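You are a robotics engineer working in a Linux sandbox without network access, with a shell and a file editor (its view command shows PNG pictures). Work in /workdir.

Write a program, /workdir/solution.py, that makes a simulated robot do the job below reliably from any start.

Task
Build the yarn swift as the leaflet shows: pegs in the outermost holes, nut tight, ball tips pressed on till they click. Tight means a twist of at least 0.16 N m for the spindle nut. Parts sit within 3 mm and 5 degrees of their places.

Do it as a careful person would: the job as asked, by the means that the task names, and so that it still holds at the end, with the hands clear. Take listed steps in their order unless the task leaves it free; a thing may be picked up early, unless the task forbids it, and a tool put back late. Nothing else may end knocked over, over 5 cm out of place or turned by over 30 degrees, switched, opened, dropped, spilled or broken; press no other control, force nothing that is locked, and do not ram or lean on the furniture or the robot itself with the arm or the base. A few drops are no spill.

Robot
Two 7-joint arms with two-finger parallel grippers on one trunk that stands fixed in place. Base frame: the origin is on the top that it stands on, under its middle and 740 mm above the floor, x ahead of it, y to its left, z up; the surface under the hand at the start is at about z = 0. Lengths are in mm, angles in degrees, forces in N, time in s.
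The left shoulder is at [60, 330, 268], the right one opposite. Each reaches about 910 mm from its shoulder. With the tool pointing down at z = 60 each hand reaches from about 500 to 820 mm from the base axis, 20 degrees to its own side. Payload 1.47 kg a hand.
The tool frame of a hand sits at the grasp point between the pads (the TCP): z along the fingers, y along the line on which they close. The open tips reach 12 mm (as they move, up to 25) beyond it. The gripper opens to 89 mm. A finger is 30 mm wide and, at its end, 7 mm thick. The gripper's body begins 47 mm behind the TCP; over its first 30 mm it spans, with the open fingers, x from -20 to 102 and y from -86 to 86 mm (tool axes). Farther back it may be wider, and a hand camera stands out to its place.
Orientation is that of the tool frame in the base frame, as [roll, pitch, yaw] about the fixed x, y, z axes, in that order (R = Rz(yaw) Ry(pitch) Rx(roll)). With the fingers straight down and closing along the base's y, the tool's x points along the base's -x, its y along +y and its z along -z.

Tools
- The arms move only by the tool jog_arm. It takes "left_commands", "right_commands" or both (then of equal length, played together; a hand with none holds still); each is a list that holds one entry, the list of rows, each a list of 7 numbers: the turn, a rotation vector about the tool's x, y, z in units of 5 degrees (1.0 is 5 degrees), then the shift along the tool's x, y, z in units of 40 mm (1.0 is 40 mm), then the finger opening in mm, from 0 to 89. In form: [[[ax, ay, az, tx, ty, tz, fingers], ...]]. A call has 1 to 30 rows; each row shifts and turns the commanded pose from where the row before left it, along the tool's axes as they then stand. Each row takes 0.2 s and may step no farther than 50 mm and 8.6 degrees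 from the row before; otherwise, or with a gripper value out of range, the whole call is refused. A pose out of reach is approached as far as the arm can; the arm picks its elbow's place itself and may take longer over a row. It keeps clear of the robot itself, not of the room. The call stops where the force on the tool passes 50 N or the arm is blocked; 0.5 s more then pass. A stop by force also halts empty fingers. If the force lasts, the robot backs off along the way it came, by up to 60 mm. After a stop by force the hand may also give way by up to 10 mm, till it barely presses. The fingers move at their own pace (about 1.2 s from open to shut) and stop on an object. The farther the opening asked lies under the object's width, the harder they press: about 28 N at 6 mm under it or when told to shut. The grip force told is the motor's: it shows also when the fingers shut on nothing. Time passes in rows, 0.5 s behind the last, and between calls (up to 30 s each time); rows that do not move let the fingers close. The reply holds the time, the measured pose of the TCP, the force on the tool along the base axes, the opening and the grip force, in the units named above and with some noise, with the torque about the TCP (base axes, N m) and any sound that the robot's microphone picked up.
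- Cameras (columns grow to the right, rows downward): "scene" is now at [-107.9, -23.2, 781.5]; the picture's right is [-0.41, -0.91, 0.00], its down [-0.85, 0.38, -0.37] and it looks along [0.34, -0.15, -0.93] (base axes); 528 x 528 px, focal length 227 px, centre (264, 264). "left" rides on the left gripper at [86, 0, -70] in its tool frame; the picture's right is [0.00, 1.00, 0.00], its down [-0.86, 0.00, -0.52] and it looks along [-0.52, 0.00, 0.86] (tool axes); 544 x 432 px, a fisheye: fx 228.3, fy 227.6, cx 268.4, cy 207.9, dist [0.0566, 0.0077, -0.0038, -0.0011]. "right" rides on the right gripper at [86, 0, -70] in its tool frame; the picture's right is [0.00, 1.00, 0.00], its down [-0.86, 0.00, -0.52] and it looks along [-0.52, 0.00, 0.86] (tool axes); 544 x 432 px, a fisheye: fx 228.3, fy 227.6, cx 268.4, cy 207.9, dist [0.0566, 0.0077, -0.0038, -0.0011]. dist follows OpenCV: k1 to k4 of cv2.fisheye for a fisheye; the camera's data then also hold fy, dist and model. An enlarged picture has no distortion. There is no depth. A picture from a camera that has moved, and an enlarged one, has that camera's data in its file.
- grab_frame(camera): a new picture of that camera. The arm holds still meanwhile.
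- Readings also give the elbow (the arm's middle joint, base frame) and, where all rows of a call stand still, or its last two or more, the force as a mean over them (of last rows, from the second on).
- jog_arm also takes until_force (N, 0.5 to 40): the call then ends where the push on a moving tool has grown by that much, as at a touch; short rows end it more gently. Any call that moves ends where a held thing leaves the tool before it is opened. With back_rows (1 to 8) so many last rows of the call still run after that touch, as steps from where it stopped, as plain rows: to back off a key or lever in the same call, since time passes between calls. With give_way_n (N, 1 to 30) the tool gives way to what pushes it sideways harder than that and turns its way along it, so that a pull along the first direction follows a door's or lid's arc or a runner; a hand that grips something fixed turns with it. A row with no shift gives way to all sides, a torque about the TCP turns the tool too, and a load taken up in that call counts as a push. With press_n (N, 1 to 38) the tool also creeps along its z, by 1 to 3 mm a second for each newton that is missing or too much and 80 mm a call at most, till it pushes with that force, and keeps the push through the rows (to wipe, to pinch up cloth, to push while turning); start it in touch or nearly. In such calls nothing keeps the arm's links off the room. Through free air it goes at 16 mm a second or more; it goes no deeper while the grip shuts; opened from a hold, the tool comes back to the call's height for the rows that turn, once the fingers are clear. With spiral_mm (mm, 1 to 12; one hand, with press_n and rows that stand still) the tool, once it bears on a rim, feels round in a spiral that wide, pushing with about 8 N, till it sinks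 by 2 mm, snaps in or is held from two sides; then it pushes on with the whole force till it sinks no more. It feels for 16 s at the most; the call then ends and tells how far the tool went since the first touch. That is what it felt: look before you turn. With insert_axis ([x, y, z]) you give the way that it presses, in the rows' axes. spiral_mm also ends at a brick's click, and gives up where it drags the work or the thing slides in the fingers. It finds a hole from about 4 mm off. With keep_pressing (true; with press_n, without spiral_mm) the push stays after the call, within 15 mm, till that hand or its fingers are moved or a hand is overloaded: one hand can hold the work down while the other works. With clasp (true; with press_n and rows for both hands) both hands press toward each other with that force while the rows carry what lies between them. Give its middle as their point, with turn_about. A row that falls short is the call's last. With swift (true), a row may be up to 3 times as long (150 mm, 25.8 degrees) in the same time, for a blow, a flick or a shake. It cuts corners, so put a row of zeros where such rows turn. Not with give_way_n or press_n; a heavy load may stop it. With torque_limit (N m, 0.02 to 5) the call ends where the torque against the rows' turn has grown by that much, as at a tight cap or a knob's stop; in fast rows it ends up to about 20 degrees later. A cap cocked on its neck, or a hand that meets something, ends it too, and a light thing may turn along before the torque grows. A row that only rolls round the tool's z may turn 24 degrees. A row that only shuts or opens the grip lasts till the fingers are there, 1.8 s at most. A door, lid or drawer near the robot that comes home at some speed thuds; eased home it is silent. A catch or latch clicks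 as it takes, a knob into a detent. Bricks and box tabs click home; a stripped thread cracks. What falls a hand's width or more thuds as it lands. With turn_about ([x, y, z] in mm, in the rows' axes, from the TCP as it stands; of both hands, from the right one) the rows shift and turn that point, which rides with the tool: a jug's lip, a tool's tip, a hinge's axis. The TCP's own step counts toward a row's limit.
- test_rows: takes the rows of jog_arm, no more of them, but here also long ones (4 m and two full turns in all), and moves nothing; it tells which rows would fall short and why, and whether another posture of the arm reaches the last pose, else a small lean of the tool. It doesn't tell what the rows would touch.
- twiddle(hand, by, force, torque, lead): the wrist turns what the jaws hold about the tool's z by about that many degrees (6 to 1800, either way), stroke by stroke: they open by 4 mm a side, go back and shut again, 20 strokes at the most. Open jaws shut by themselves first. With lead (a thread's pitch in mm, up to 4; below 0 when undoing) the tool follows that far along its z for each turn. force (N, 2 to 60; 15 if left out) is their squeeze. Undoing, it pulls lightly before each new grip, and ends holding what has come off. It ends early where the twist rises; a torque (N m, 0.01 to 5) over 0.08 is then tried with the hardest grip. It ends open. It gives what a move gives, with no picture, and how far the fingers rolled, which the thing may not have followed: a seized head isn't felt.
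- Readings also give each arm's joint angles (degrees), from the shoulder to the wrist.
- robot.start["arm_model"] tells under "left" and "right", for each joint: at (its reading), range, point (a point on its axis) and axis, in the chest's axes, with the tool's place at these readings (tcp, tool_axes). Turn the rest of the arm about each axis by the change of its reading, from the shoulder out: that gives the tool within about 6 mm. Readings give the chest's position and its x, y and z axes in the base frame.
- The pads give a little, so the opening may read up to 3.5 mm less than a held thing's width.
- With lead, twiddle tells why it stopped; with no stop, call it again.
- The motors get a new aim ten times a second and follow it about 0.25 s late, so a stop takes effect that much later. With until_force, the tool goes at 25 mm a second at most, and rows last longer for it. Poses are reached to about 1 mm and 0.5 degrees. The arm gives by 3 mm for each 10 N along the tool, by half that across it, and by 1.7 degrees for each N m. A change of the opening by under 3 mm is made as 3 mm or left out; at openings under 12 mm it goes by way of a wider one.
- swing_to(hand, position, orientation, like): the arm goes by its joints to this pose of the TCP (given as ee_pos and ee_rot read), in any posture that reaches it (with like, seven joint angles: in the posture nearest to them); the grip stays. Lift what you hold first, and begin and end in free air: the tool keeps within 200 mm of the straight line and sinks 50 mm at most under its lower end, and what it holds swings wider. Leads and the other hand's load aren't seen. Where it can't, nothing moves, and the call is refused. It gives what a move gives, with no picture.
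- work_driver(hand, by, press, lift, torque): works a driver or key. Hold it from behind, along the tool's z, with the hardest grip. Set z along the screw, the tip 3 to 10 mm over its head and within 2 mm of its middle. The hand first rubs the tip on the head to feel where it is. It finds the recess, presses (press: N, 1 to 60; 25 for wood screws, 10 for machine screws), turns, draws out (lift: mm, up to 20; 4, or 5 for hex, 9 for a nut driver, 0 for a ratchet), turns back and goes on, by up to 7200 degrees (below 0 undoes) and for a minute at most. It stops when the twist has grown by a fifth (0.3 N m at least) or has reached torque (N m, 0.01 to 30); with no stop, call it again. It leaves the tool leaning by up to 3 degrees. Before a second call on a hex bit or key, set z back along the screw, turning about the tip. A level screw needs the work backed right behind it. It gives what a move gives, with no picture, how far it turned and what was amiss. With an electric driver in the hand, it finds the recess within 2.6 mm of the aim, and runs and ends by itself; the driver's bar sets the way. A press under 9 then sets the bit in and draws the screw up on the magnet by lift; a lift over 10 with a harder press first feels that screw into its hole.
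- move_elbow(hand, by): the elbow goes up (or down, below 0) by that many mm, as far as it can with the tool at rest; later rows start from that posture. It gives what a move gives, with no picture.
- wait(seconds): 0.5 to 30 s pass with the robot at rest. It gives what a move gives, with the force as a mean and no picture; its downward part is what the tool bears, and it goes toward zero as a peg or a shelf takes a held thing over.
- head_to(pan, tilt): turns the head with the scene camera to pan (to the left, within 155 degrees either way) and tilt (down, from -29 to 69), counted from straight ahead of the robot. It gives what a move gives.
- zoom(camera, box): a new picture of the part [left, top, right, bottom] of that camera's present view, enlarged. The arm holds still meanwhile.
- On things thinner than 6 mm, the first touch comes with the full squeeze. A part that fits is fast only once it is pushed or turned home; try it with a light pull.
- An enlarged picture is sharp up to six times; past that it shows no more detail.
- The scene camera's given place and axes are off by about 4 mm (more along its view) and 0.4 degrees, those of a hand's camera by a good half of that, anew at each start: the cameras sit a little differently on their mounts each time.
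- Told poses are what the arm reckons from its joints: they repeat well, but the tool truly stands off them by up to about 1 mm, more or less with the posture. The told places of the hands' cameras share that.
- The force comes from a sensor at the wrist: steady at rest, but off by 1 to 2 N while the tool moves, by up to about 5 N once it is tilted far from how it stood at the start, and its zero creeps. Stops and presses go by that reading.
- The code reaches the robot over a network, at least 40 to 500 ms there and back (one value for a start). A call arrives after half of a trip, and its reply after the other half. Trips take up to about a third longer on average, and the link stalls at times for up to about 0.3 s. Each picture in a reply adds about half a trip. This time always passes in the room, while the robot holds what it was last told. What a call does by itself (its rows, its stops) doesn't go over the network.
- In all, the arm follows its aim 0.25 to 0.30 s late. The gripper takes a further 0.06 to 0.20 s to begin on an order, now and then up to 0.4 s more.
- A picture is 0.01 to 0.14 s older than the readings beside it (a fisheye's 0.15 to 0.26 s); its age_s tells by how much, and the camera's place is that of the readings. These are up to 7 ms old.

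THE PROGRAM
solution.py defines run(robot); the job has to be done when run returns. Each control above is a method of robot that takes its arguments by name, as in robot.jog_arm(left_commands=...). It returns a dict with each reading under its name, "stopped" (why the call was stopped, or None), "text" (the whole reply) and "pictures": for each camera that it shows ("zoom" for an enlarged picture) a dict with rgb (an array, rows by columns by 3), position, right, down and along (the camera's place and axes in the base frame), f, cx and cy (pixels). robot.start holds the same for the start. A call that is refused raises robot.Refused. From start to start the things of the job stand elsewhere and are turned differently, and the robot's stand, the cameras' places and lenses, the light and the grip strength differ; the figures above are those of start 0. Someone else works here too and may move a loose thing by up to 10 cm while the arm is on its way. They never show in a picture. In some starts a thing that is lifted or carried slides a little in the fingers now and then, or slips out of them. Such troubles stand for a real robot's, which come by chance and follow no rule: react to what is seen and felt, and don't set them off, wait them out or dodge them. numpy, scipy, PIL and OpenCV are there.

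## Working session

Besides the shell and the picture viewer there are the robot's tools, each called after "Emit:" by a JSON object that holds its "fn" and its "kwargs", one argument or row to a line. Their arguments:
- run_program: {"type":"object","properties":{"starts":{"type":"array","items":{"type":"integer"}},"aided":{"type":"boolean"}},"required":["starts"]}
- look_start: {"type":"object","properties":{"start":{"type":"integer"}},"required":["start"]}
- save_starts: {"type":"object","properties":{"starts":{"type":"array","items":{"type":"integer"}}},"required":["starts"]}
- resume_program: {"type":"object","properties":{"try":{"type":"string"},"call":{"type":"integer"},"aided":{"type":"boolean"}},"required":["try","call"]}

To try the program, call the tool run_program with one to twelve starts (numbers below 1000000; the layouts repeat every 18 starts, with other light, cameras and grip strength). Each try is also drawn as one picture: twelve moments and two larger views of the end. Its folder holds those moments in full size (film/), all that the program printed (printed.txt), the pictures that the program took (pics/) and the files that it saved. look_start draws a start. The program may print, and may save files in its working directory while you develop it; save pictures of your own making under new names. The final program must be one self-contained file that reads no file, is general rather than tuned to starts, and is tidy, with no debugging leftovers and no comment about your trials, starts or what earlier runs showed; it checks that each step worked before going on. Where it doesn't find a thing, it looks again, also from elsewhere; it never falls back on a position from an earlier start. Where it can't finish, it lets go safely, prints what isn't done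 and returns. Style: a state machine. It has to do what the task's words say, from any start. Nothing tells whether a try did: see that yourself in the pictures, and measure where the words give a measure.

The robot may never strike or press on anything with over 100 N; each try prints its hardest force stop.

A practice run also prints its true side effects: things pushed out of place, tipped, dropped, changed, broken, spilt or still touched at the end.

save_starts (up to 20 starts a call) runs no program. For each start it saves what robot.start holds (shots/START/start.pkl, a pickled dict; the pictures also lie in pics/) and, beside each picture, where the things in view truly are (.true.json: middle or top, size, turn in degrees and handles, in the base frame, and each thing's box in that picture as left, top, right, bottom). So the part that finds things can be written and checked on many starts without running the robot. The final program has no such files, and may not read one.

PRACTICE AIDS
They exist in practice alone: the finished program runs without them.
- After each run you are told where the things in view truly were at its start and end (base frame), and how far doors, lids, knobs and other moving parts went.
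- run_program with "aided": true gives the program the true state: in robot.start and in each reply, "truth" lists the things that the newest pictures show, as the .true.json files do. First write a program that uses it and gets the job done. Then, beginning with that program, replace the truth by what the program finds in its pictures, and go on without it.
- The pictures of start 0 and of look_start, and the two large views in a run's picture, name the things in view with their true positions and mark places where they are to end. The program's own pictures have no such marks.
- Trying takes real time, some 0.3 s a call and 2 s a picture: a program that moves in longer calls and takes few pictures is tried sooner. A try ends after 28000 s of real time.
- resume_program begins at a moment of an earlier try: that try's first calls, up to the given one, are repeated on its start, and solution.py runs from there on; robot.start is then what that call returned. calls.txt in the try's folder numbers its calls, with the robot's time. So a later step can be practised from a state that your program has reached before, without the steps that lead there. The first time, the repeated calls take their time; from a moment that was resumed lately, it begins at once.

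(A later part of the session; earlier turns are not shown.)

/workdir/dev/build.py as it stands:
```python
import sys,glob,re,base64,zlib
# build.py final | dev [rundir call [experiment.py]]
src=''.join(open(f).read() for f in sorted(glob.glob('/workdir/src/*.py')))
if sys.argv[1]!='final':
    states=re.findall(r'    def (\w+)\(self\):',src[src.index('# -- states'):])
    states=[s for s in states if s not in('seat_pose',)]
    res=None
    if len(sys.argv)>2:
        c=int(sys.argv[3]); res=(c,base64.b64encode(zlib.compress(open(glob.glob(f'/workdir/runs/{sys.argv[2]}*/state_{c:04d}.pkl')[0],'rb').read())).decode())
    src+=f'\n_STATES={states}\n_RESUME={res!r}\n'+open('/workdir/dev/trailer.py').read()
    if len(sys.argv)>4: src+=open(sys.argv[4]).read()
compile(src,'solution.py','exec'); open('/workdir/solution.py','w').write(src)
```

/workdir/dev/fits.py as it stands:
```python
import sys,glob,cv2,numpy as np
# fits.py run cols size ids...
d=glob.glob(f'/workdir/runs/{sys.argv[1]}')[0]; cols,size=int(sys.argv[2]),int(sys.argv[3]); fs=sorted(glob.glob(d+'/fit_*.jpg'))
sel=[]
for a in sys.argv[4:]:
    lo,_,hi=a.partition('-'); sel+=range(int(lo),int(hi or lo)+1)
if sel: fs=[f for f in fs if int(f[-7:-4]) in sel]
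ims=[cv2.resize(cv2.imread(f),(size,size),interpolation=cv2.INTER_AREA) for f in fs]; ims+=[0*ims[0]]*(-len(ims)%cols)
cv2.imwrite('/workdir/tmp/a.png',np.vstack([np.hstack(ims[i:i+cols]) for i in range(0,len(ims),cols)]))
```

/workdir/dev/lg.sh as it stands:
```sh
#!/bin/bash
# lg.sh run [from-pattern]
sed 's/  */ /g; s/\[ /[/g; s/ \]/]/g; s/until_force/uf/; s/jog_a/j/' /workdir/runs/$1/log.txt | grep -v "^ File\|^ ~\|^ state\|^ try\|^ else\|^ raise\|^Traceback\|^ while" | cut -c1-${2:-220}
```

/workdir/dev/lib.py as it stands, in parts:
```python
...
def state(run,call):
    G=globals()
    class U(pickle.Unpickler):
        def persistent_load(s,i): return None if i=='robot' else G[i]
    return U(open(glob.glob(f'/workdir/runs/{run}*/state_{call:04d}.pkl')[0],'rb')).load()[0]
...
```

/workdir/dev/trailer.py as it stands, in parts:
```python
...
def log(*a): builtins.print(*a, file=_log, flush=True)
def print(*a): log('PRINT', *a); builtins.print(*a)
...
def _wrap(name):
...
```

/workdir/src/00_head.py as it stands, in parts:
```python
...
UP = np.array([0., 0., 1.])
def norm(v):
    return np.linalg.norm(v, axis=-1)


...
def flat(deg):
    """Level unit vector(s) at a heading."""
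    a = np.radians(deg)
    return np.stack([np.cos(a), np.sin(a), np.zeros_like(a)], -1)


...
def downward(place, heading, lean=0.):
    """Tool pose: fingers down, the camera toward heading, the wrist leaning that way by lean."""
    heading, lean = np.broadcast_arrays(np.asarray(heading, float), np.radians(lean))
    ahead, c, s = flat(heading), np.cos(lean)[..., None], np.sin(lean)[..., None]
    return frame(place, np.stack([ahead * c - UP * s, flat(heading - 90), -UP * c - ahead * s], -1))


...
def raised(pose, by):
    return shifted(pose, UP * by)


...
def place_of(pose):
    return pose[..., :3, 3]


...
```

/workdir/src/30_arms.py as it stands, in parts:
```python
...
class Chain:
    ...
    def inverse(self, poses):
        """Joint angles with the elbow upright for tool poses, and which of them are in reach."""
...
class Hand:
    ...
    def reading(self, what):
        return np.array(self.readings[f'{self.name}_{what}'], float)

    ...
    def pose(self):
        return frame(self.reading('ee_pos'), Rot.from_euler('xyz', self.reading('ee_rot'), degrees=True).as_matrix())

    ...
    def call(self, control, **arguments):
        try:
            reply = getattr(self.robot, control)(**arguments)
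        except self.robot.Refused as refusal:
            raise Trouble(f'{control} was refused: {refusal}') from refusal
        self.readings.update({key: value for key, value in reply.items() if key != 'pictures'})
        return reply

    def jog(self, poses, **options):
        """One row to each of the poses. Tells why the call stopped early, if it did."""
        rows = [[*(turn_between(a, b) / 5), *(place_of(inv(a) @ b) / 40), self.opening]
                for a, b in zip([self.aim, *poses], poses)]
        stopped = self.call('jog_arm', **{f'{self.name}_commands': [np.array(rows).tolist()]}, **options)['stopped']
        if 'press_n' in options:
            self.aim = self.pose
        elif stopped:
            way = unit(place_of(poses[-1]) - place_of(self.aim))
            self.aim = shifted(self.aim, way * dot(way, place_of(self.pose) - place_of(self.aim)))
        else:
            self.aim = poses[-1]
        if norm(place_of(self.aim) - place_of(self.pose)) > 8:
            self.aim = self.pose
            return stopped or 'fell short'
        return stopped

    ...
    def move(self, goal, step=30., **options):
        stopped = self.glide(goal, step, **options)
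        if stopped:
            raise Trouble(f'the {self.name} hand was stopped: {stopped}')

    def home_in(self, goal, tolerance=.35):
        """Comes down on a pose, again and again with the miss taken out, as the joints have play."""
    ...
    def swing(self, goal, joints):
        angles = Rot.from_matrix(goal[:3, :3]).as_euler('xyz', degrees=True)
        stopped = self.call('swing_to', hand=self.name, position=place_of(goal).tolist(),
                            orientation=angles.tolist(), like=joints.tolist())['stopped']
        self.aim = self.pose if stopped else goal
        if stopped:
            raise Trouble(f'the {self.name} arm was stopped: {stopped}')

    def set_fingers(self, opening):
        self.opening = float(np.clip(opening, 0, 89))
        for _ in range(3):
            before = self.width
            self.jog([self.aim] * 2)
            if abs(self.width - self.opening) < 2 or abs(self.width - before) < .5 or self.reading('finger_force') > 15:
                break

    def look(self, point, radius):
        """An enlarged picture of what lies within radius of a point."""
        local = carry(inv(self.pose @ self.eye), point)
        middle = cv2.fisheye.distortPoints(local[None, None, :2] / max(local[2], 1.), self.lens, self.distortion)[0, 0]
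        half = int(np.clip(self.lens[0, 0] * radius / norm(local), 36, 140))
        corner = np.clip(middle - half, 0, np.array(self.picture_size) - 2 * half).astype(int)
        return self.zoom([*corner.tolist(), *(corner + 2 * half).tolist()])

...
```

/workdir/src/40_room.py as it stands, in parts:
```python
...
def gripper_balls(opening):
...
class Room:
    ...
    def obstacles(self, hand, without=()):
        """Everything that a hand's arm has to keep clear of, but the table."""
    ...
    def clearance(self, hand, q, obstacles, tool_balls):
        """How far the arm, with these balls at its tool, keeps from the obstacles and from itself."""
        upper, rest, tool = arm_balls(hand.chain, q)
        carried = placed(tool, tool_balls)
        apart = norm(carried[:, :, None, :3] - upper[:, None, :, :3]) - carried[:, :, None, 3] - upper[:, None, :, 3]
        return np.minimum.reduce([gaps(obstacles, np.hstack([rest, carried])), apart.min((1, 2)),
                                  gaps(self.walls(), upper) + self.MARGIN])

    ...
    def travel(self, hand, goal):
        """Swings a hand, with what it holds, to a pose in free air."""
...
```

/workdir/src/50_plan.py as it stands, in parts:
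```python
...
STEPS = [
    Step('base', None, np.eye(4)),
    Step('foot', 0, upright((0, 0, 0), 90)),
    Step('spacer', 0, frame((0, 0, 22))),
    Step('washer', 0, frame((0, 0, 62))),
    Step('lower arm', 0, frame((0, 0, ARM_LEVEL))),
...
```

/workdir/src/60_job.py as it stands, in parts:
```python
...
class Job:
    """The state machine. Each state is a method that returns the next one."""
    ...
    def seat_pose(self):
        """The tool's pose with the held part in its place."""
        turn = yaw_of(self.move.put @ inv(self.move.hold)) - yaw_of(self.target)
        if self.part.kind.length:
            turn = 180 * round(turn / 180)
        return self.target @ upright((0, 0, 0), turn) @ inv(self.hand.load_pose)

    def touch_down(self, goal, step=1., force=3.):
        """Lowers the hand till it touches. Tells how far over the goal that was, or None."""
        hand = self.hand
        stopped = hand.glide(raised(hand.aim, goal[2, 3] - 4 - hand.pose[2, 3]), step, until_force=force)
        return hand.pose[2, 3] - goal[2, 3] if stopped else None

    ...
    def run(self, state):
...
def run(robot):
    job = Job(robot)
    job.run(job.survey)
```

```bash
cd /workdir && dev/lg.sh 023_start16 170; python3 dev/fits.py 023_start16 4 450; python3 - <<'E'
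import cv2,glob,numpy as np
f=sorted(glob.glob('/workdir/runs/023_start16/pics/*right.png'))[-4:]
cv2.imwrite('/workdir/tmp/b.png',np.hstack([cv2.imread(x) for x in f]))
E
```

```text
STATE tighten call 229 built 7 nut
 230 546s j r 1 [282. -224.5 124.5] [-179.7 -0.2 -35.6] F [-0.8 -0.1 0.8] T [4 -10 2] w 45.2 0.2
 231 548s j r 2 [282. -223.8 125.6] [180. -0.1 -35.7] F [1.2 -0.2 2.8] T [7 -14 -1] w 29.2 27.6
 232 549s j r 2 [282. -224.1 125.4] [-179.8 -0.1 -37.9] F [1. 1.5 3.1] T [13 -13 14] w 29.2 28.7
 233 550s j r 2 [281.9 -224.1 125.3] [-179.7 0. -41.1] F [0.5 0.1 1.7] T [8 -9 11] w 28.7 27.9
 234 552s j r 2 [282. -224.1 125.3] [-179.7 0. -44.] F [-0.3 0.3 0.8] T [7 -10 18] w 28.7 27.7
 235 553s j r 2 [281.9 -224.3 125.] [-179.6 0. -46.8] F [0.3 2. 0.7] T [6 -10 18] w 28.7 27.9
 236 554s j r 2 [281.9 -224.2 125.] [-179.6 0. -49.9] F [-0.5 -0.2 0.8] T [4 -9 23] w 28.7 27.6
 237 555s j r 2 [281.9 -224.2 125.] [-179.7 0. -52.8] F [-0.7 -0.4 0.7] T [6 -10 25] w 28.7 27.8
 238 556s j r 2 [281.8 -224.2 124.9] [-179.7 -0.1 -55.8] F [-0.5 -0.4 0.9] T [4 -8 29] w 28.7 27.8
STATE release call 238 built 7 nut
 239 558s j r 2 [281.8 -224.2 124.9] [-179.7 -0.1 -56.3] F [-0.3 -0.4 0.7] T [7 -5 2] w 42.3 0.1
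 240 560s j r 4 [281.5 -224.4 172.8] [-179.6 -0.1 -56.3] F [-0.5 -0.4 0.5] T [7 -6 1] w 42.3 0.0
STATE check call 240 built 8 nut
 fit 1 check sup 0.98 n 105 at [281.6 -223.6 98.1] d [-0.9 0.2 0.1] [0. 0. 0.]
STATE measure_cross call 241 built 8 nut
 242 562s j r 2 [281.4 -224.4 172.8] [-179.7 -0.1 -56.3] F [-0.7 -0.6 0.6] T [11 -10 1] w 70.4 0.1
 243 564s swing r [281.4 -224.2 200.3] [-180. -0.2 -19.9] F [-0.8 0. 0.5] T [0 -11 1] w 70.4 0.1
 fit 2 measure_cross sup 0.47 n 297 at [280.5 -223.6 70.] d [-1.5 0.4 0.] [0. 0. -0.1]
STATE choose call 244 built 8 nut
STATE approach call 244 built 8 peg
 245 568s swing r [319.7 -487.2 162.4] [-180. 0. 9.6] F [-0.4 -0.5 0.6] T [8 -3 2] w 70.4 0.2
 246 570s j r 2 [319.8 -486.7 162.4] [179.9 0.1 9.6] F [-0.4 -0.3 0.7] T [6 -5 2] w 28.1 0.1
 fit 3 fitted sup 0.83 n 228 at [314.3 -497. 22.] d [-7.2 -9.3 0.] [0. 0. 0.]
STATE pick call 247 built 8 peg
 248 571s j r 1 [314.2 -496.6 137.3] [-180. 0.1 9.6] F [-0.4 0.1 0.4] T [0 -4 2] w 28.1 0.1
 249 574s j r 6 {'uf': 8} [314. -496.6 102.5] [179.9 0.1 9.6] F [-0.2 -0.3 0.6] T [6 -2 2] w 28.1 0.0
 250 575s j r 1 [314.1 -496.6 104.9] [179.9 0. 9.6] F [-0.3 -0.5 0.7] T [8 -4 1] w 28.1 0.0
 251 576s j r 2 [314.1 -496.4 96.5] [179.9 0.1 9.6] F [-0.7 -0.1 0.2] T [3 -8 2] w 28.1 0.0
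 252 577s j r 1 [314.1 -497.5 104.3] [179.9 0.1 9.6] F [-0.4 -0.1 0.4] T [2 -5 1] w 28.1 0.1
 253 578s j r 2 [314.2 -496.6 95.5] [-180. 0.1 9.6] F [-0.3 -0.1 0.5] T [3 -3 2] w 28.1 0.0
 254 580s j r 2 [314. -497.8 92.2] [179.9 0.1 9.6] F [-0.3 -0.3 0.9] T [5 -4 1] w 28.1 0.0
 255 581s j r 2 [314. -497.8 92.2] [179.9 0.1 9.6] F [-0.3 0. 0.8] T [2 -4 1] w 13.9 28.3
 256 584s j r 6 [314.3 -497.6 116.4] [179.9 0.1 9.6] F [-0.4 -0.3 0.4] T [5 -5 1] w 13.9 28.2
 257 585s j r 4 [313.8 -497.4 163.2] [179.9 0.1 9.6] F [-0.4 -0.3 0.7] T [5 -5 0] w 13.9 27.7
STATE bring call 257 built 8 peg
 258 587s swing r [313.4 -497.1 253.3] [-180. 0.1 9.6] F [-0.6 -0.1 0.3] T [3 -9 1] w 13.9 27.9
 259 589s swing r [415.4 -291.8 241.7] [179.8 0.1 47.8] F [-0.5 -0.2 0.5] T [3 -7 2] w 13.9 27.7
 260 591s swing r [346.8 -35.7 218.] [-179.9 -0.1 86.1] F [-0.7 -0.1 0.6] T [2 -10 2] w 13.9 27.6
 fit 4 measure_load sup 0.99 n 112 at [346.7 -36.4 147.8] d [-1.2 -0.1 0.] [0. 0. 0.]
 fit 5 measure_load sup 0.83 n 115 at [346.7 -37.4 145.2] d [-2.2 -0.1 -2.6] [-0. 8.9 -0.]
 fit 6 measure_seat sup 0.94 n 112 at [346.4 -34.9 88.] d [0.2 1. 0.] [0. 0. 0.1]
STATE plug_in call 262 built 8 peg
 fit 7 plug_in sup 0.83 n 166 at [346.9 -38.1 144.6] d [-1.7 -0.3 -3.2] [-0.1 -0.1 0.]
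seat [346.3 -34.1 158.2]
 265 594s j r 1 [345.9 -34.4 190.8] [180. -0.1 86.] F [-0.4 -0.1 0.4] T [3 -6 2] w 13.9 27.8
 266 596s j r 2 [345.9 -33.8 181.8] [-179.9 0. 86.] F [-0.6 0. 0.5] T [1 -10 1] w 13.9 27.4
 267 598s j r 1 [347. -35.2 190.7] [-179.9 -0.1 86.] F [-0.4 -0.1 0.6] T [2 -5 1] w 13.9 27.8
 268 599s j r 2 [346.9 -34.5 182.5] [-179.9 0. 86.] F [-0.6 -0.2 0.6] T [4 -8 1] w 13.9 28.5
 269 600s j r 1 [346.4 -34.1 190.3] [180. -0.1 86.] F [-0.5 -0.1 0.5] T [2 -7 1] w 13.9 28.0
 270 602s j r 2 [346.2 -33.9 182.7] [-179.9 0. 86.] F [-0.4 -0.1 0.6] T [3 -6 2] w 13.9 27.7
 271 609s j r 30 {'uf': 3} [346.7 -33.9 154.2] [-179.9 -0.1 86.] F [-0.3 -0.1 2.5] T [2 -5 3] w 13.9 27.9 stopped in row 30 (rig
over -3.99931288420629
 273 611s j r 2 [347. -34. 153.] [180. 0. 86.] F [-0.5 -0.3 3.5] T [-4 -4 2] w 13.9 27.7
 274 612s j r 2 [346.7 -33.8 151.2] [180. 0. 86.] F [-0.8 -0.8 4.5] T [-9 -5 3] w 13.9 27.8
 275 613s j r 2 [347.1 -34. 150.] [180. 0.1 85.9] F [-1.1 -1.1 5.] T [-8 -6 2] w 13.9 27.8
 276 614s j r 2 [346.5 -33.4 148.6] [180. 0.1 85.9] F [-1.2 -1.7 6.7] T [-10 -6 3] w 13.9 27.9
 277 616s j r 2 [347.3 -33.7 146.6] [179.9 -0.1 86.] F [-1.2 -0.8 7.3] T [-10 -8 2] w 13.9 27.9
 278 617s j r 2 [347.1 -33.3 144.8] [180. 0.1 85.9] F [-1. -1.7 7.5] T [-11 -4 2] w 13.9 27.2
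```

View /workdir/tmp/a.png

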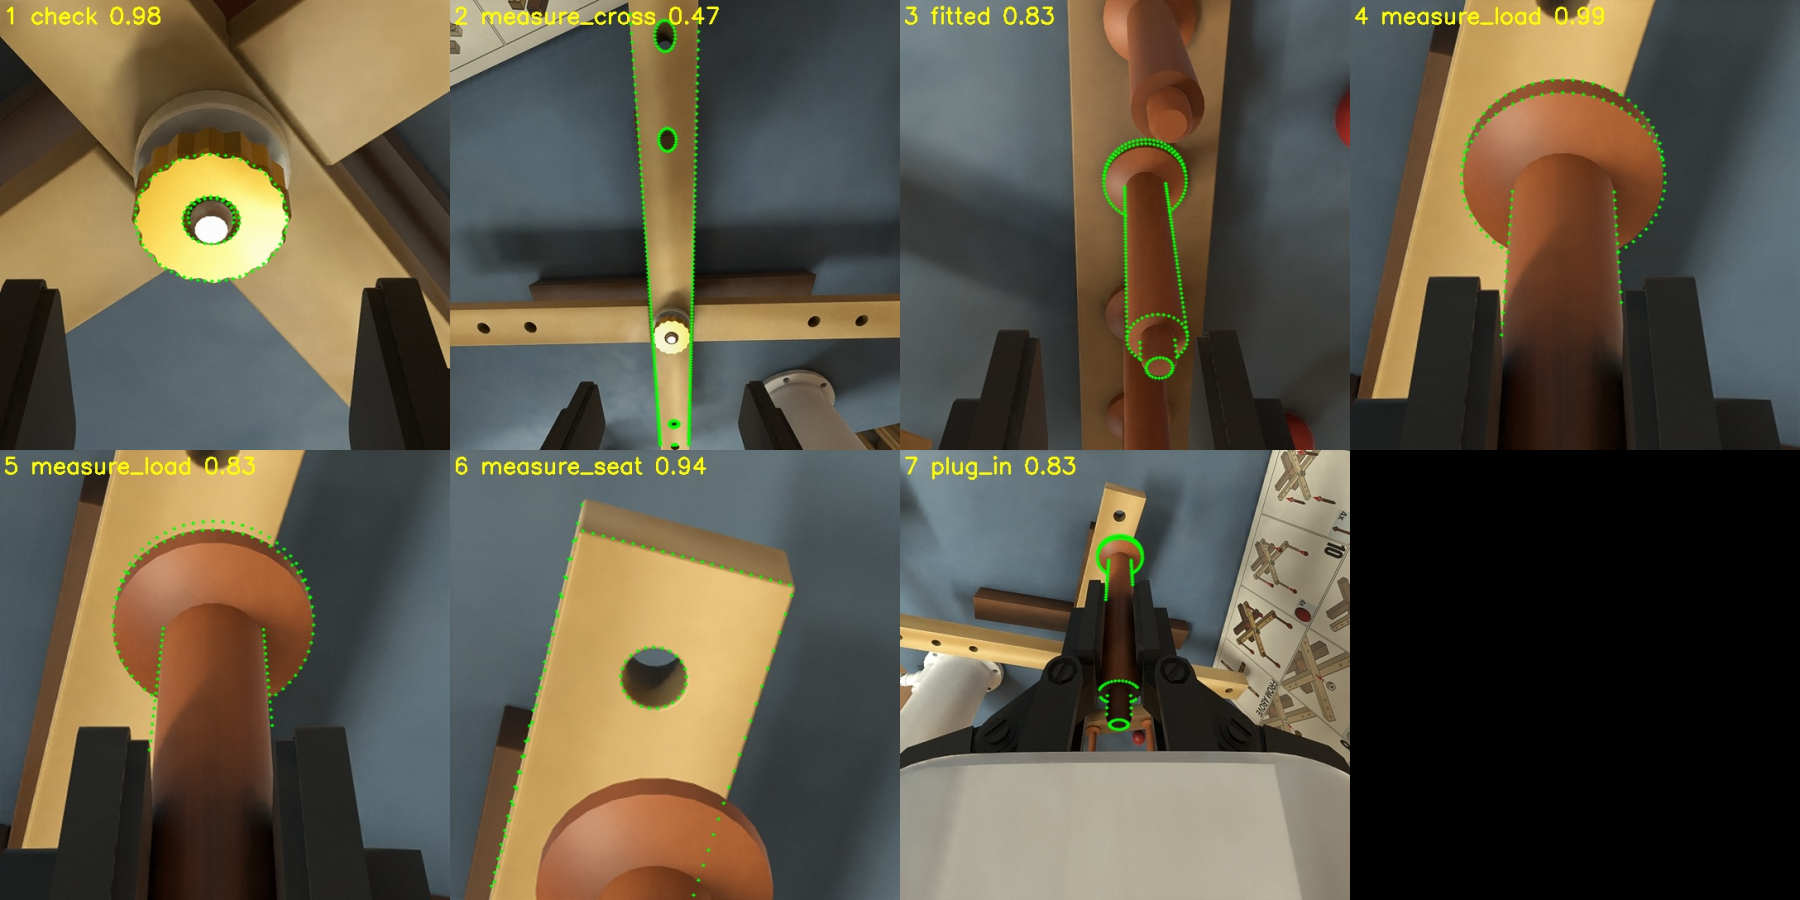

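View /workdir/tmp/b.png

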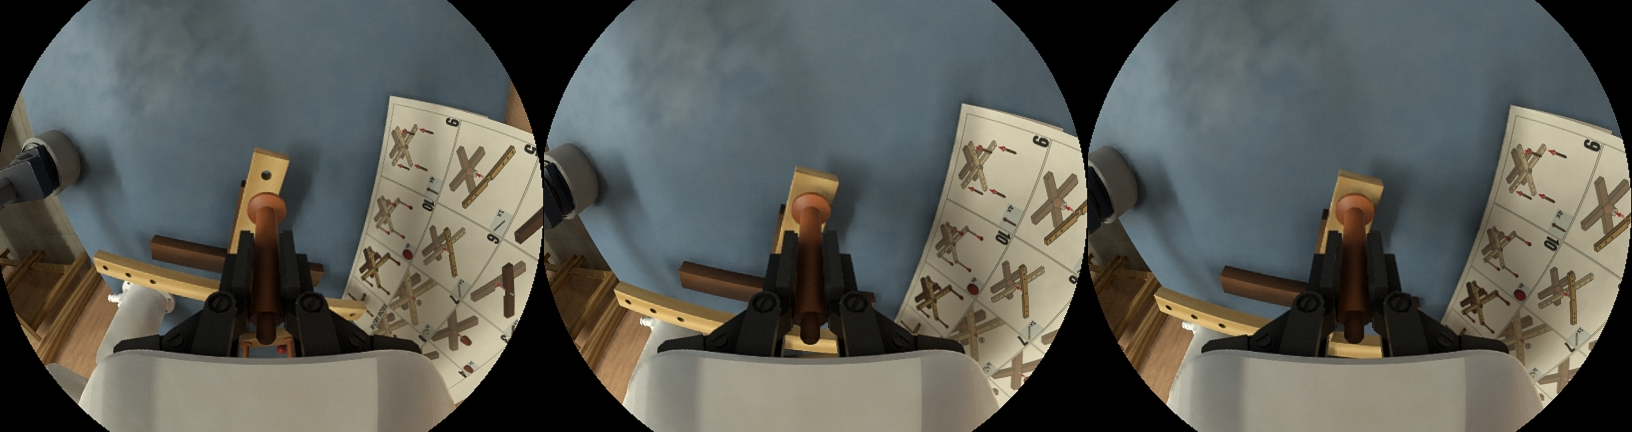

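```bash
cd /workdir && cat > tmp/e.py <<'E'

def experiment(job, name):
    hand = job.hand
    hand.readings.update({k: v for k, v in hand.robot.start.items() if k != 'pictures'}); hand.aim = hand.pose; _N['calls'] = 271
    STEPS[9] = STEPS[12]
    def press_on(s):
        hand.call('grab_frame', camera=hand.name)
        seat = s.seat_pose(); log('seat', place_of(seat))
        hand.home_in(raised(seat, 15))
        r = s.touch_down(raised(hand.aim, -20), .7, 2); log('over', hand.pose[2, 3] - seat[2, 3])
        hand.call('grab_frame', camera=hand.name)
        for k in range(20):
            hand.jog([raised(hand.aim, -1), raised(hand.aim, -2)])
            if k % 4 == 3: hand.call('grab_frame', camera=hand.name)
            if hand.reading('contact_force')[2] > 20: break
        hand.call('grab_frame', camera=hand.name)
    Job.press_on = press_on; _wrap('press_on')
    job.troubles = 2
    hand.move(raised(hand.aim, 3), 1)
    job.run(job.release)
E
python3 dev/build.py dev 023_start16 262 tmp/e.py
```

```text
(no output)
```

Emit:
{"fn": "resume_program", "kwargs": {
  "try": "023_start16",
  "call": 271
}}

```text
start 16: the program ran to its end; ended at 643 s after 22 calls; force stops 0; side effects: sw ball3 is still touched; picture: runs/024_start16/film.png
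truly, at the start (base frame, mm): 
truly, at the end (base frame, mm): swift base middle [282.0, -224.0, 58.0], turned -108.0 degrees; cross foot middle [282.0, -224.0, 11.0], turned -17.0 degrees; spacer column middle [282.0, -224.0, 42.0], turned -38.0 degrees; bearing ring middle [282.0, -224.0, 92.0], turned 37.0 degrees; swift arm middle [282.0, -224.0, 79.0], turned 71.0 degrees; swift arm middle [282.0, -224.0, 79.0], turned -19.0 degrees; yarn peg middle [205.0, -515.0, 64.0], turned -81.0 degrees; yarn peg middle [260.0, -506.0, 64.0], turned -81.0 degrees; yarn peg middle [345.0, -38.0, 141.0], turned -5.0 degrees; yarn peg middle [368.0, -489.0, 64.0], turned -81.0 degrees; spindle nut middle [282.0, -224.0, 105.0], turned 170.0 degrees; ball tip middle [187.0, -589.0, 12.0], turned 8.0 degrees; ball tip middle [347.0, -35.0, 251.0], turned 78.0 degrees; leaflet middle [590.0, -182.0, 133.0], turned -94.0 degrees
the place for the ball is not where it was
```

```bash
cd /workdir && dev/lg.sh 024_start16 170; python3 dev/fits.py 024_start16 3 560
```

```text
 272 610s j r 3 [346.8 -34.1 155.2] [-180. 0.1 85.9] F [-0.2 0.3 1.4] T [2 -4 1] w 13.9 27.7
STATE release call 272 built 8 peg
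 273 611s j r 2 [346.9 -34. 155.2] [-180. 0.1 85.8] F [-0.1 0.1 0.7] T [0 -1 2] w 25.7 0.0
 274 613s j r 6 [346.4 -34.2 239.3] [179.9 0. 85.8] F [-0.4 0.1 0.8] T [-1 -5 1] w 25.7 0.1
STATE check call 274 built 9 peg
 fit 1 check sup 0.52 n 227 at [344.9 -40.2 85.1] d [-5.4 1.1 -2.9] [0. 0. 0.]
STATE choose call 275 built 9 peg
STATE approach call 275 built 9 ball
 276 617s swing r [499.4 -307.1 289.8] [179.9 0. 20.3] F [-0.5 -0.1 0.7] T [3 -6 1] w 25.7 0.0
 277 620s swing r [344.4 -569.1 96.5] [179.9 0.1 -44.9] F [-0.2 0. 0.6] T [1 -2 2] w 25.7 0.1
 278 621s j r 2 [344.8 -569.5 96.5] [179.9 0.1 -44.9] F [-0.4 -0.1 0.6] T [3 -5 1] w 41.7 0.1
 fit 2 fitted sup 0.83 n 64 at [346.2 -573. 0.] d [1.8 -2.8 0.] [0. 0. 0.]
STATE pick call 279 built 9 ball
 280 623s j r 1 [346.8 -572.8 71.5] [179.9 0.1 -44.9] F [-0.7 0.3 0.5] T [-4 -9 2] w 41.7 0.0
 281 625s j r 6 {'uf': 8} [346.7 -572.5 36.5] [179.9 0.1 -44.9] F [-0.4 0. 0.4] T [1 -5 2] w 41.7 0.1
 282 626s j r 1 [346.5 -572.4 38.7] [179.9 0.1 -44.9] F [-0.5 0.1 0.7] T [0 -7 2] w 41.7 0.1
 283 627s j r 2 [346.5 -572.4 30.7] [179.9 0.1 -44.9] F [-0.4 0.1 0.8] T [-1 -5 2] w 41.7 0.1
 284 628s j r 1 [345.9 -573.3 38.3] [179.9 0.1 -44.9] F [-0.5 0.1 0.6] T [0 -6 1] w 41.7 0.0
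 285 630s j r 2 [345.9 -573.1 30.4] [179.9 0.1 -44.9] F [-0.6 0.2 0.9] T [-3 -9 2] w 41.7 0.0
 286 631s j r 3 [346.1 -573.3 25.9] [179.9 0.1 -44.9] F [-0.4 0.1 0.7] T [-2 -8 3] w 41.7 0.0
 287 633s j r 2 [346.4 -573.1 25.9] [179.9 0.1 -44.9] F [-0.4 0.4 0.7] T [-4 -7 2] w 26.9 28.6
 288 635s j r 6 [346.1 -573.1 50.2] [179.9 0.1 -44.9] F [-0.3 0. 0.4] T [0 -4 1] w 26.9 27.4
 289 637s j r 4 [346.1 -572.9 96.2] [179.9 0.1 -44.9] F [-0.5 0.2 0.4] T [-3 -7 1] w 26.9 27.6
STATE bring call 289 built 9 ball
 290 639s swing r [499.8 -307.3 290.9] [-179.9 0. -2.1] F [-0.8 0. 0.4] T [2 -11 2] w 26.9 28.3
 291 641s swing r [347.3 -35.8 265.5] [-179.8 -0.2 40.8] F [-0.6 0. 0.6] T [1 -8 1] w 26.9 27.9
 fit 3 measure_load sup 0.81 n 49 at [347.5 -35.3 239.6] d [0.6 0.2 0.] [0. 0. 0.]
 fit 4 measure_load sup 0.98 n 49 at [346.7 -35.9 238.5] d [-0.4 0.2 -1.1] [-0. -0. -0.]
 fit 5 measure_seat sup 0.42 n 144 at [338.2 -45.5 88.] d [-11.1 7.4 0.] [0. 0. 0.]
TROUBLE the place for the ball is not where it was
PRINT the place for the ball is not where it was
```

View /workdir/tmp/a.png

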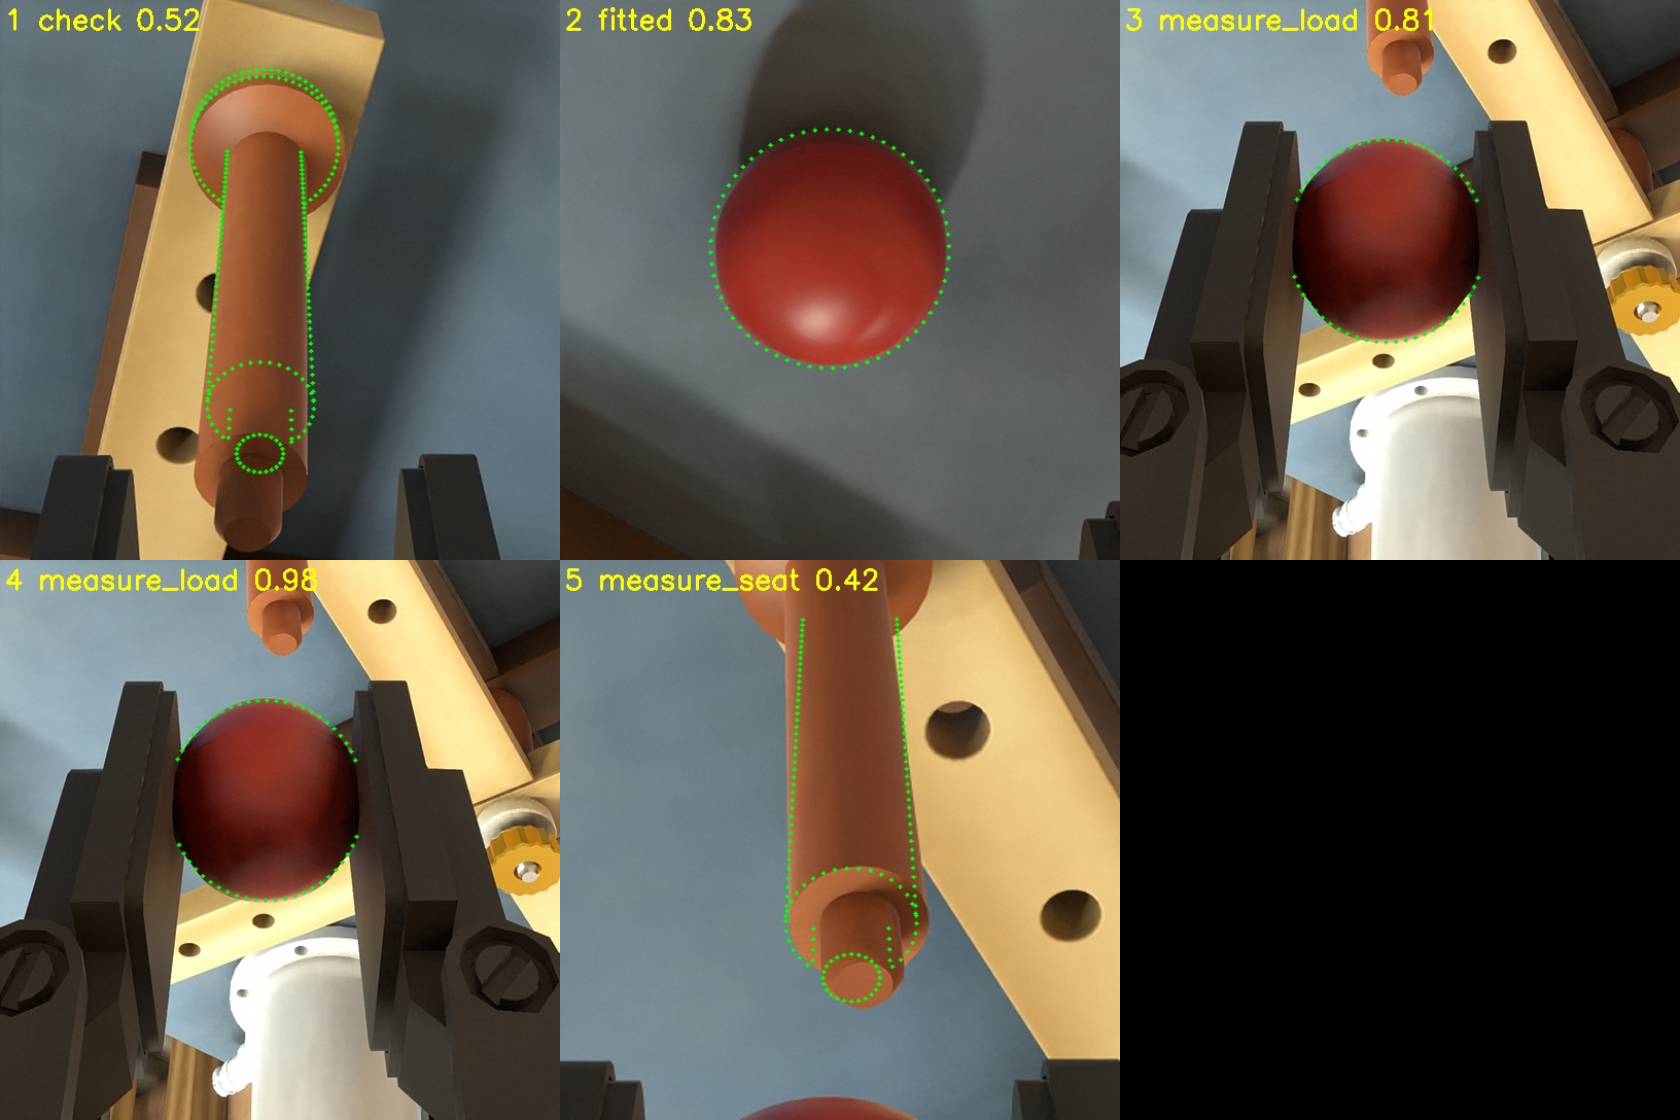

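```bash
cd /workdir && cat > tmp/c.py <<'E'
exec(open('/workdir/dev/lib.py').read())
job=state('024',275); L=job.hands[0]
for h in (110,125,140,160):
  for lean in (40,55):
    P=downward(np.array([347,-35,115.])+flat(h)*170,h,lean); q,ok=L.chain.inverse(P)
    print(h,lean,ok,q[0].round(),job.room.clearance(L,q,job.room.obstacles(L),gripper_balls(89)))
E
python3 tmp/c.py
```

```text
110 40 [ True] [ 41. -35.  -0. 177.  83.  18.  74.] [27.4]
110 55 [False] [ -9.  11.   0. 177. -73. -57. 170.] [10.35]
125 40 [False] [  17.  -28.   -0.  186.  -65.  -26. -148.] [-16.06]
125 55 [False] [ 37.  15.  -0. 190. -15. -79. 172.] [-73.1]
140 40 [False] [100. -15.  -0. 178.  82. -34. 153.] [18.91]
140 55 [False] [ 102.   10.   -0.  186.   54.  -63. -165.] [-38.82]
160 40 [ True] [ 82. -22.  -0. 166. -70.  37. -60.] [33.11]
160 55 [ True] [ 94. -16.  -0. 166. -83.  52. -37.] [16.63]
```

```bash
cd /workdir && cat > tmp/e.py <<'E'

def experiment(job, name):
    L, hand = job.hands
    job.room.travel(L, downward(np.array([347,-35,115.])+flat(160)*170,160,40))
    def see(t):
        p = L.look(np.array([340, -55, 110.]), 110); cv2.imwrite('side_%03d.jpg' % _N['calls'], p.rgb[..., ::-1].astype(np.uint8)); log('SEE', _N['calls'], t)
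    see('start')
    hub = place_of(job.built[4].pose) * [1, 1, 0]
    hand.set_fingers(0)
    at = hub + flat(-19) * 180
    hand.swing(downward(at + UP * 240, -19), hand.chain.inverse(downward(at + UP * 240, -19))[0][0])
    hand.move(downward(at + UP * 116, -19), 15)
    for k in range(20):
        hand.jog([raised(hand.aim, -1.5), raised(hand.aim, -3)])
        if hand.reading('contact_force')[2] > 20: break
    hand.call('grab_frame', camera=hand.name); hand.call('zoom', camera='scene', box=[200, 100, 440, 340])
    hand.move(downward(at + UP * 125, -19), 2)
    hand.move(downward(at + UP * 260, -19), 20)
    see('after')
    at = hub + flat(71) * 193
    hand.swing(downward(at + UP * 260, 40), hand.chain.inverse(downward(at + UP * 260, 40))[0][0])
    hand.move(downward(at + UP * 230, 40), 15)
    for k in range(20):
        hand.jog([raised(hand.aim, -1.5), raised(hand.aim, -3)])
        if k % 3 == 2: see('press')
        if hand.reading('contact_force')[2] > 15: break
    see('end')
    hand.move(downward(at + UP * 240, 40), 2)
    see('off')
E
python3 dev/build.py dev 024_start16 275 tmp/e.py
```

```text
(no output)
```

Emit:
{"fn": "resume_program", "kwargs": {
  "try": "024_start16",
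  "call": 275
}}

```text
start 16: the program ran to its end; ended at 648 s after 22 calls; force stops 0; side effects: none; picture: runs/025_start16/film.png
truly, at the start (base frame, mm): 
truly, at the end (base frame, mm): swift base middle [282.0, -224.0, 58.0], turned -108.0 degrees; cross foot middle [282.0, -224.0, 11.0], turned -17.0 degrees; spacer column middle [282.0, -224.0, 42.0], turned -38.0 degrees; bearing ring middle [282.0, -223.0, 92.0], turned 37.0 degrees; swift arm middle [282.0, -223.0, 79.0], turned 71.0 degrees; swift arm middle [282.0, -224.0, 79.0], turned -19.0 degrees; yarn peg middle [205.0, -515.0, 64.0], turned -81.0 degrees; yarn peg middle [260.0, -506.0, 64.0], turned -81.0 degrees; yarn peg middle [346.0, -39.0, 141.0], turned -5.0 degrees; yarn peg middle [368.0, -489.0, 64.0], turned -81.0 degrees; spindle nut middle [282.0, -224.0, 105.0], turned 171.0 degrees; ball tip middle [73.0, -587.0, 12.0], turned -21.0 degrees; ball tip middle [121.0, -592.0, 12.0], turned -11.0 degrees; ball tip middle [187.0, -589.0, 12.0], turned 8.0 degrees; ball tip middle [347.0, -574.0, 12.0], turned -8.0 degrees; leaflet middle [590.0, -182.0, 133.0], turned -94.0 degrees
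in _G: return experiment(job, name)
                                  ~~~~~~~~~~^^^^^^^^^^^
  File "solution.py", line 1485, in experiment
    hand.move(downward(at + UP * 260, -19), 20)
    ~~~~~~~~~^^^^^^^^^^^^^^^^^^^^^^^^^^^^^^^^^^
  File "solution.py", line 685, in move
    raise Trouble(f'the {self.name} hand was stopped: {stopped}')
<run_path>.Trouble: the right hand was stopped: fell short
```

```bash
cd /workdir && dev/lg.sh 025_start16 170 | head -30; ls runs/025_start16/side*; cp runs/025_start16/side_277.jpg tmp/a.jpg
```

```text
 276 616s swing l [281.2 483.9 391.6] [-162.8 5.9 14.9] F [-1. 0.1 0.4] T [-4 -18 -2] w 88.7 0.1
 277 618s swing l [297.9 364.1 199.6] [-150.2 18. -42.7] F [-1.1 0.4 0.3] T [-7 -16 -7] w 88.7 0.1
 278 620s swing l [186.8 23.1 115.] [179.7 40.2 159.8] F [-1.1 0.2 0.5] T [0 -11 3] w 88.7 0.1
SEE 279 start
 280 622s j r 2 [346.3 -34.4 239.1] [-180. 0.1 85.8] F [-0.4 0.1 0.7] T [-1 -5 1] w 0.0 22.8
 281 624s swing r [451.9 -283.8 240.2] [-179.9 0. -18.9] F [-0.1 -0.1 0.5] T [3 0 1] w 0.0 22.6
 282 627s j r 9 [451.9 -283.1 115.2] [-179.9 0.1 -19.] F [-1.1 0.3 0.8] T [-3 -14 1] w 0.0 22.6
 283 628s j r 2 [452.1 -283.3 113.2] [-179.9 0. -19.] F [-0.6 0. 0.6] T [0 -7 1] w 0.0 22.8
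 284 629s j r 2 [452.4 -282.9 110.1] [-179.9 0. -19.] F [-0.4 -0.1 0.7] T [3 -7 2] w 0.0 22.9
 285 631s j r 2 [452.3 -283.3 107.4] [-179.9 0. -19.] F [-0.5 -0.1 0.9] T [1 -10 2] w 0.0 22.5
 286 632s j r 2 [452.4 -283.1 104.3] [-179.9 0. -19.] F [-0.6 0.1 0.9] T [-2 -10 2] w 0.0 22.5
 287 633s j r 2 [452.6 -283.1 100.9] [-179.9 0. -19.] F [-0.7 -0.3 1.4] T [4 -10 1] w 0.0 23.0
 288 634s j r 2 [452.6 -282.9 99.] [-179.9 -0.1 -19.] F [1.2 -0.8 2.4] T [1 -4 3] w 0.0 22.3
 289 636s j r 2 [452.7 -282.5 97.3] [-179.9 0.1 -18.9] F [-0.1 -0.5 5.1] T [2 -2 4] w 0.0 21.8
 290 637s j r 2 [452.9 -282.4 96.] [-179.8 0.2 -18.9] F [-2. 0. 9.] T [4 9 5] w 0.0 22.7
 291 638s j r 2 [453.1 -282.1 95.2] [-179.7 0.1 -18.9] F [-1.8 0.2 12.7] T [7 15 3] w 0.0 21.8
 292 639s j r 2 [453.6 -282.1 94.2] [-179.7 0.2 -18.9] F [-3.5 0.9 16.5] T [10 19 3] w 0.0 21.7
 293 641s j r 2 [453.9 -281.5 93.1] [-179.6 0.3 -18.8] F [-5. 1.3 20.9] T [11 32 3] w 0.0 22.4
 296 646s j r 17 [450.2 -283.9 117.3] [179.8 0. -19.] F [-0.4 0.1 0.6] T [-1 -5 1] w 0.0 22.5
 297 648s j r 7 [449.5 -283.4 252.2] [179.8 -0.1 -19.] F [-0.4 0.2 0.3] T [-1 -5 0] w 0.0 22.4
 if 'experiment' in _G: return experiment(job, name)
 hand.move(downward(at + UP * 260, -19), 20)
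<run_path>.Trouble: the right hand was stopped: fell short

runs/025_start16/side_279.jpgcp: cannot stat 'runs/025_start16/side_277.jpg': No such file or directory
```

View /workdir/tmp/a.jpg

```text
The path /workdir/tmp/a.jpg does not exist. Please provide a valid path.
```

View /workdir/runs/025_start16/side_279.jpg

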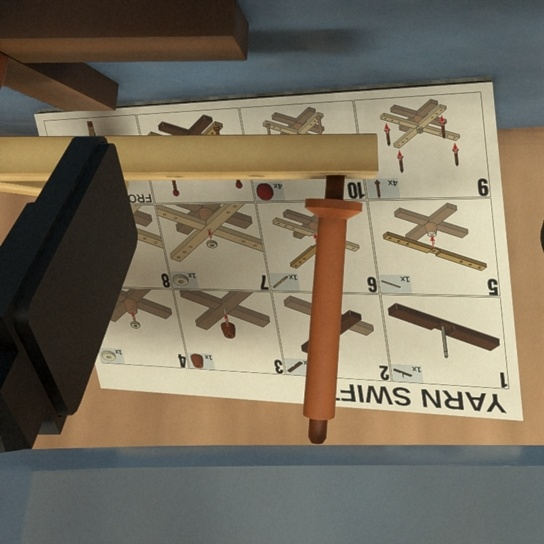

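```bash
cd /workdir && python3 - <<'E'
p='src/30_arms.py'; s=open(p).read()
s=s.replace("if norm(place_of(self.aim) - place_of(self.pose)) > 8:","if norm(place_of(self.aim) - place_of(self.pose)) > 8 + .6 * norm(self.reading('contact_force')):")
open(p,'w').write(s)
E
cat > tmp/e.py <<'E'

def experiment(job, name):
    L, hand = job.hands
    hand.readings.update({k: v for k, v in hand.robot.start.items() if k != 'pictures'}); hand.aim = hand.pose; L.aim = L.pose; _N['calls'] = 280; hand.opening = 0
    def see(t):
        p = L.look(np.array([340, -55, 125.]), 110); cv2.imwrite('side_%03d.jpg' % _N['calls'], p.rgb[::-1, ::-1, ::-1].astype(np.uint8)); log('SEE', _N['calls'], t)
    hub = place_of(job.built[4].pose) * [1, 1, 0]
    at = hub + flat(71) * 197
    hand.move(downward(at + UP * 228, 86), 15)
    for k in range(20):
        hand.jog([raised(hand.aim, -1.5), raised(hand.aim, -3)])
        if k % 3 == 2: see('press')
        if hand.reading('contact_force')[2] > 25: break
    see('end')
    hand.move(downward(at + UP * 240, 86), 2)
    see('off')
E
python3 dev/build.py dev 024_start16 275 tmp/e.py
```

```text
(no output)
```

Emit:
{"fn": "resume_program", "kwargs": {
  "try": "025_start16",
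  "call": 280
}}

```text
start 16: the program ran to its end; ended at 661 s after 31 calls; force stops 0; side effects: none; picture: runs/026_start16/film.png
truly, at the start (base frame, mm): 
truly, at the end (base frame, mm): swift base middle [282.0, -225.0, 58.0], turned -108.0 degrees; cross foot middle [282.0, -225.0, 11.0], turned -17.0 degrees; spacer column middle [282.0, -225.0, 42.0], turned -39.0 degrees; bearing ring middle [282.0, -226.0, 92.0], turned 32.0 degrees; swift arm middle [281.0, -226.0, 79.0], turned 66.0 degrees; swift arm middle [281.0, -226.0, 79.0], turned -24.0 degrees; yarn peg middle [260.0, -506.0, 64.0], turned -81.0 degrees; yarn peg middle [354.0, -45.0, 135.0], turned -9.0 degrees; yarn peg middle [368.0, -489.0, 64.0], turned -81.0 degrees; spindle nut middle [282.0, -225.0, 105.0], turned 171.0 degrees; ball tip middle [347.0, -574.0, 12.0], turned -8.0 degrees; leaflet middle [590.0, -182.0, 133.0], turned -94.0 degrees
```

```bash
cd /workdir && dev/lg.sh 026_start16 170 | head -40; python3 - <<'E'
import cv2,glob,numpy as np
f=sorted(glob.glob('/workdir/runs/026_start16/side*'))
ims=[cv2.resize(cv2.imread(x),(480,480)) for x in f]; ims+=[0*ims[0]]*(-len(ims)%4)
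cv2.imwrite('/workdir/tmp/a.png',np.vstack([np.hstack(ims[i:i+4]) for i in range(0,len(ims),4)]))
E
```

```text
 281 623s j r 1 [346. -37.9 228.8] [179.9 0.1 85.8] F [-0.8 0. 0.8] T [2 -10 2] w 0.0 22.5
 282 624s j r 2 [345.7 -38. 225.] [180. 0.1 85.8] F [-0.4 0. 0.6] T [1 -5 1] w 0.0 22.5
 283 626s j r 2 [346.2 -37.8 222.] [180. 0.1 85.8] F [-0.5 0. 0.5] T [0 -7 2] w 0.0 22.3
 284 627s j r 2 [346. -37.8 219.7] [180. 0.1 85.8] F [-0.6 0.1 0.9] T [0 -8 2] w 0.0 22.7
SEE 285 press
 286 629s j r 2 [345.9 -37.9 216.] [180. 0.1 85.8] F [-0.5 0. 1.] T [1 -8 2] w 0.0 22.4
 287 630s j r 2 [346.3 -37.8 212.7] [180. 0.1 85.8] F [-0.4 0.1 0.8] T [0 -4 2] w 0.0 23.3
 288 631s j r 2 [346.1 -37.5 211.1] [180. 0.1 85.8] F [-0.4 0. 0.9] T [1 -4 2] w 0.0 22.6
SEE 289 press
 290 633s j r 2 [346.3 -37.7 208.2] [180. 0.1 85.8] F [-0.7 0.1 2.6] T [-2 -8 2] w 0.0 22.4
 291 634s j r 2 [346.6 -37.5 206.5] [179.9 0. 85.8] F [-0.8 0. 3.9] T [-2 -8 2] w 0.0 22.7
 292 635s j r 2 [346.9 -37.2 204.] [179.9 0. 85.9] F [-0.4 -0.3 5.6] T [2 -1 2] w 0.0 22.8
SEE 293 press
 294 637s j r 2 [346.2 -37.2 201.4] [179.9 -0.1 85.8] F [-0.9 -0.1 5.9] T [-1 -6 2] w 0.0 22.3
 295 638s j r 2 [346.8 -36.5 199.9] [179.8 -0.2 85.9] F [-0.7 0.6 7.7] T [3 -8 1] w 0.0 22.7
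 296 640s j r 2 [347.1 -35.9 198.8] [179.7 -0.3 85.9] F [-0.4 1.5 10.7] T [2 -5 0] w 0.0 22.8
SEE 297 press
 298 641s j r 2 [347.3 -35.2 197.4] [179.6 -0.4 85.9] F [-0.5 2. 13.] T [1 -6 0] w 0.0 22.0
 299 643s j r 2 [347.7 -34.8 196.2] [179.5 -0.5 85.9] F [-0.5 2.7 15.4] T [0 -5 -1] w 0.0 21.8
 300 644s j r 2 [348.4 -33.5 194.2] [179.4 -0.6 85.9] F [-1.5 3. 17.6] T [-9 -7 -1] w 0.0 22.3
SEE 301 press
 302 646s j r 2 [349.2 -33.4 192.9] [179.3 -0.7 85.9] F [0. 2.6 19.4] T [-1 -7 1] w 0.0 21.9
 303 647s j r 2 [349.7 -33.1 191.7] [179.2 -0.7 85.9] F [0.1 2. 22.2] T [-7 -6 1] w 0.0 22.0
 304 648s j r 2 [350.5 -32.5 189.8] [179.1 -0.8 85.9] F [-0.1 2.5 24.3] T [-9 -6 1] w 0.0 22.2
SEE 305 press
 306 650s j r 2 [351.1 -32. 187.9] [179. -0.9 85.9] F [0.1 3.5 24.7] T [-9 -6 0] w 0.0 22.4
 307 651s j r 2 [350.9 -31.6 186.6] [178.9 -1. 85.9] F [0.7 3.8 27.2] T [-6 -2 1] w 0.0 22.8
SEE 308 end
 309 659s j r 30 [346.2 -38.1 228.1] [179.9 0. 85.8] F [-0.9 0. 0.7] T [0 -11 1] w 0.0 22.5
 310 661s j r 6 [346.1 -38.2 240.7] [179.9 0.1 85.8] F [-0.9 -0.4 0.7] T [7 -12 1] w 0.0 23.0
SEE 311 off
```

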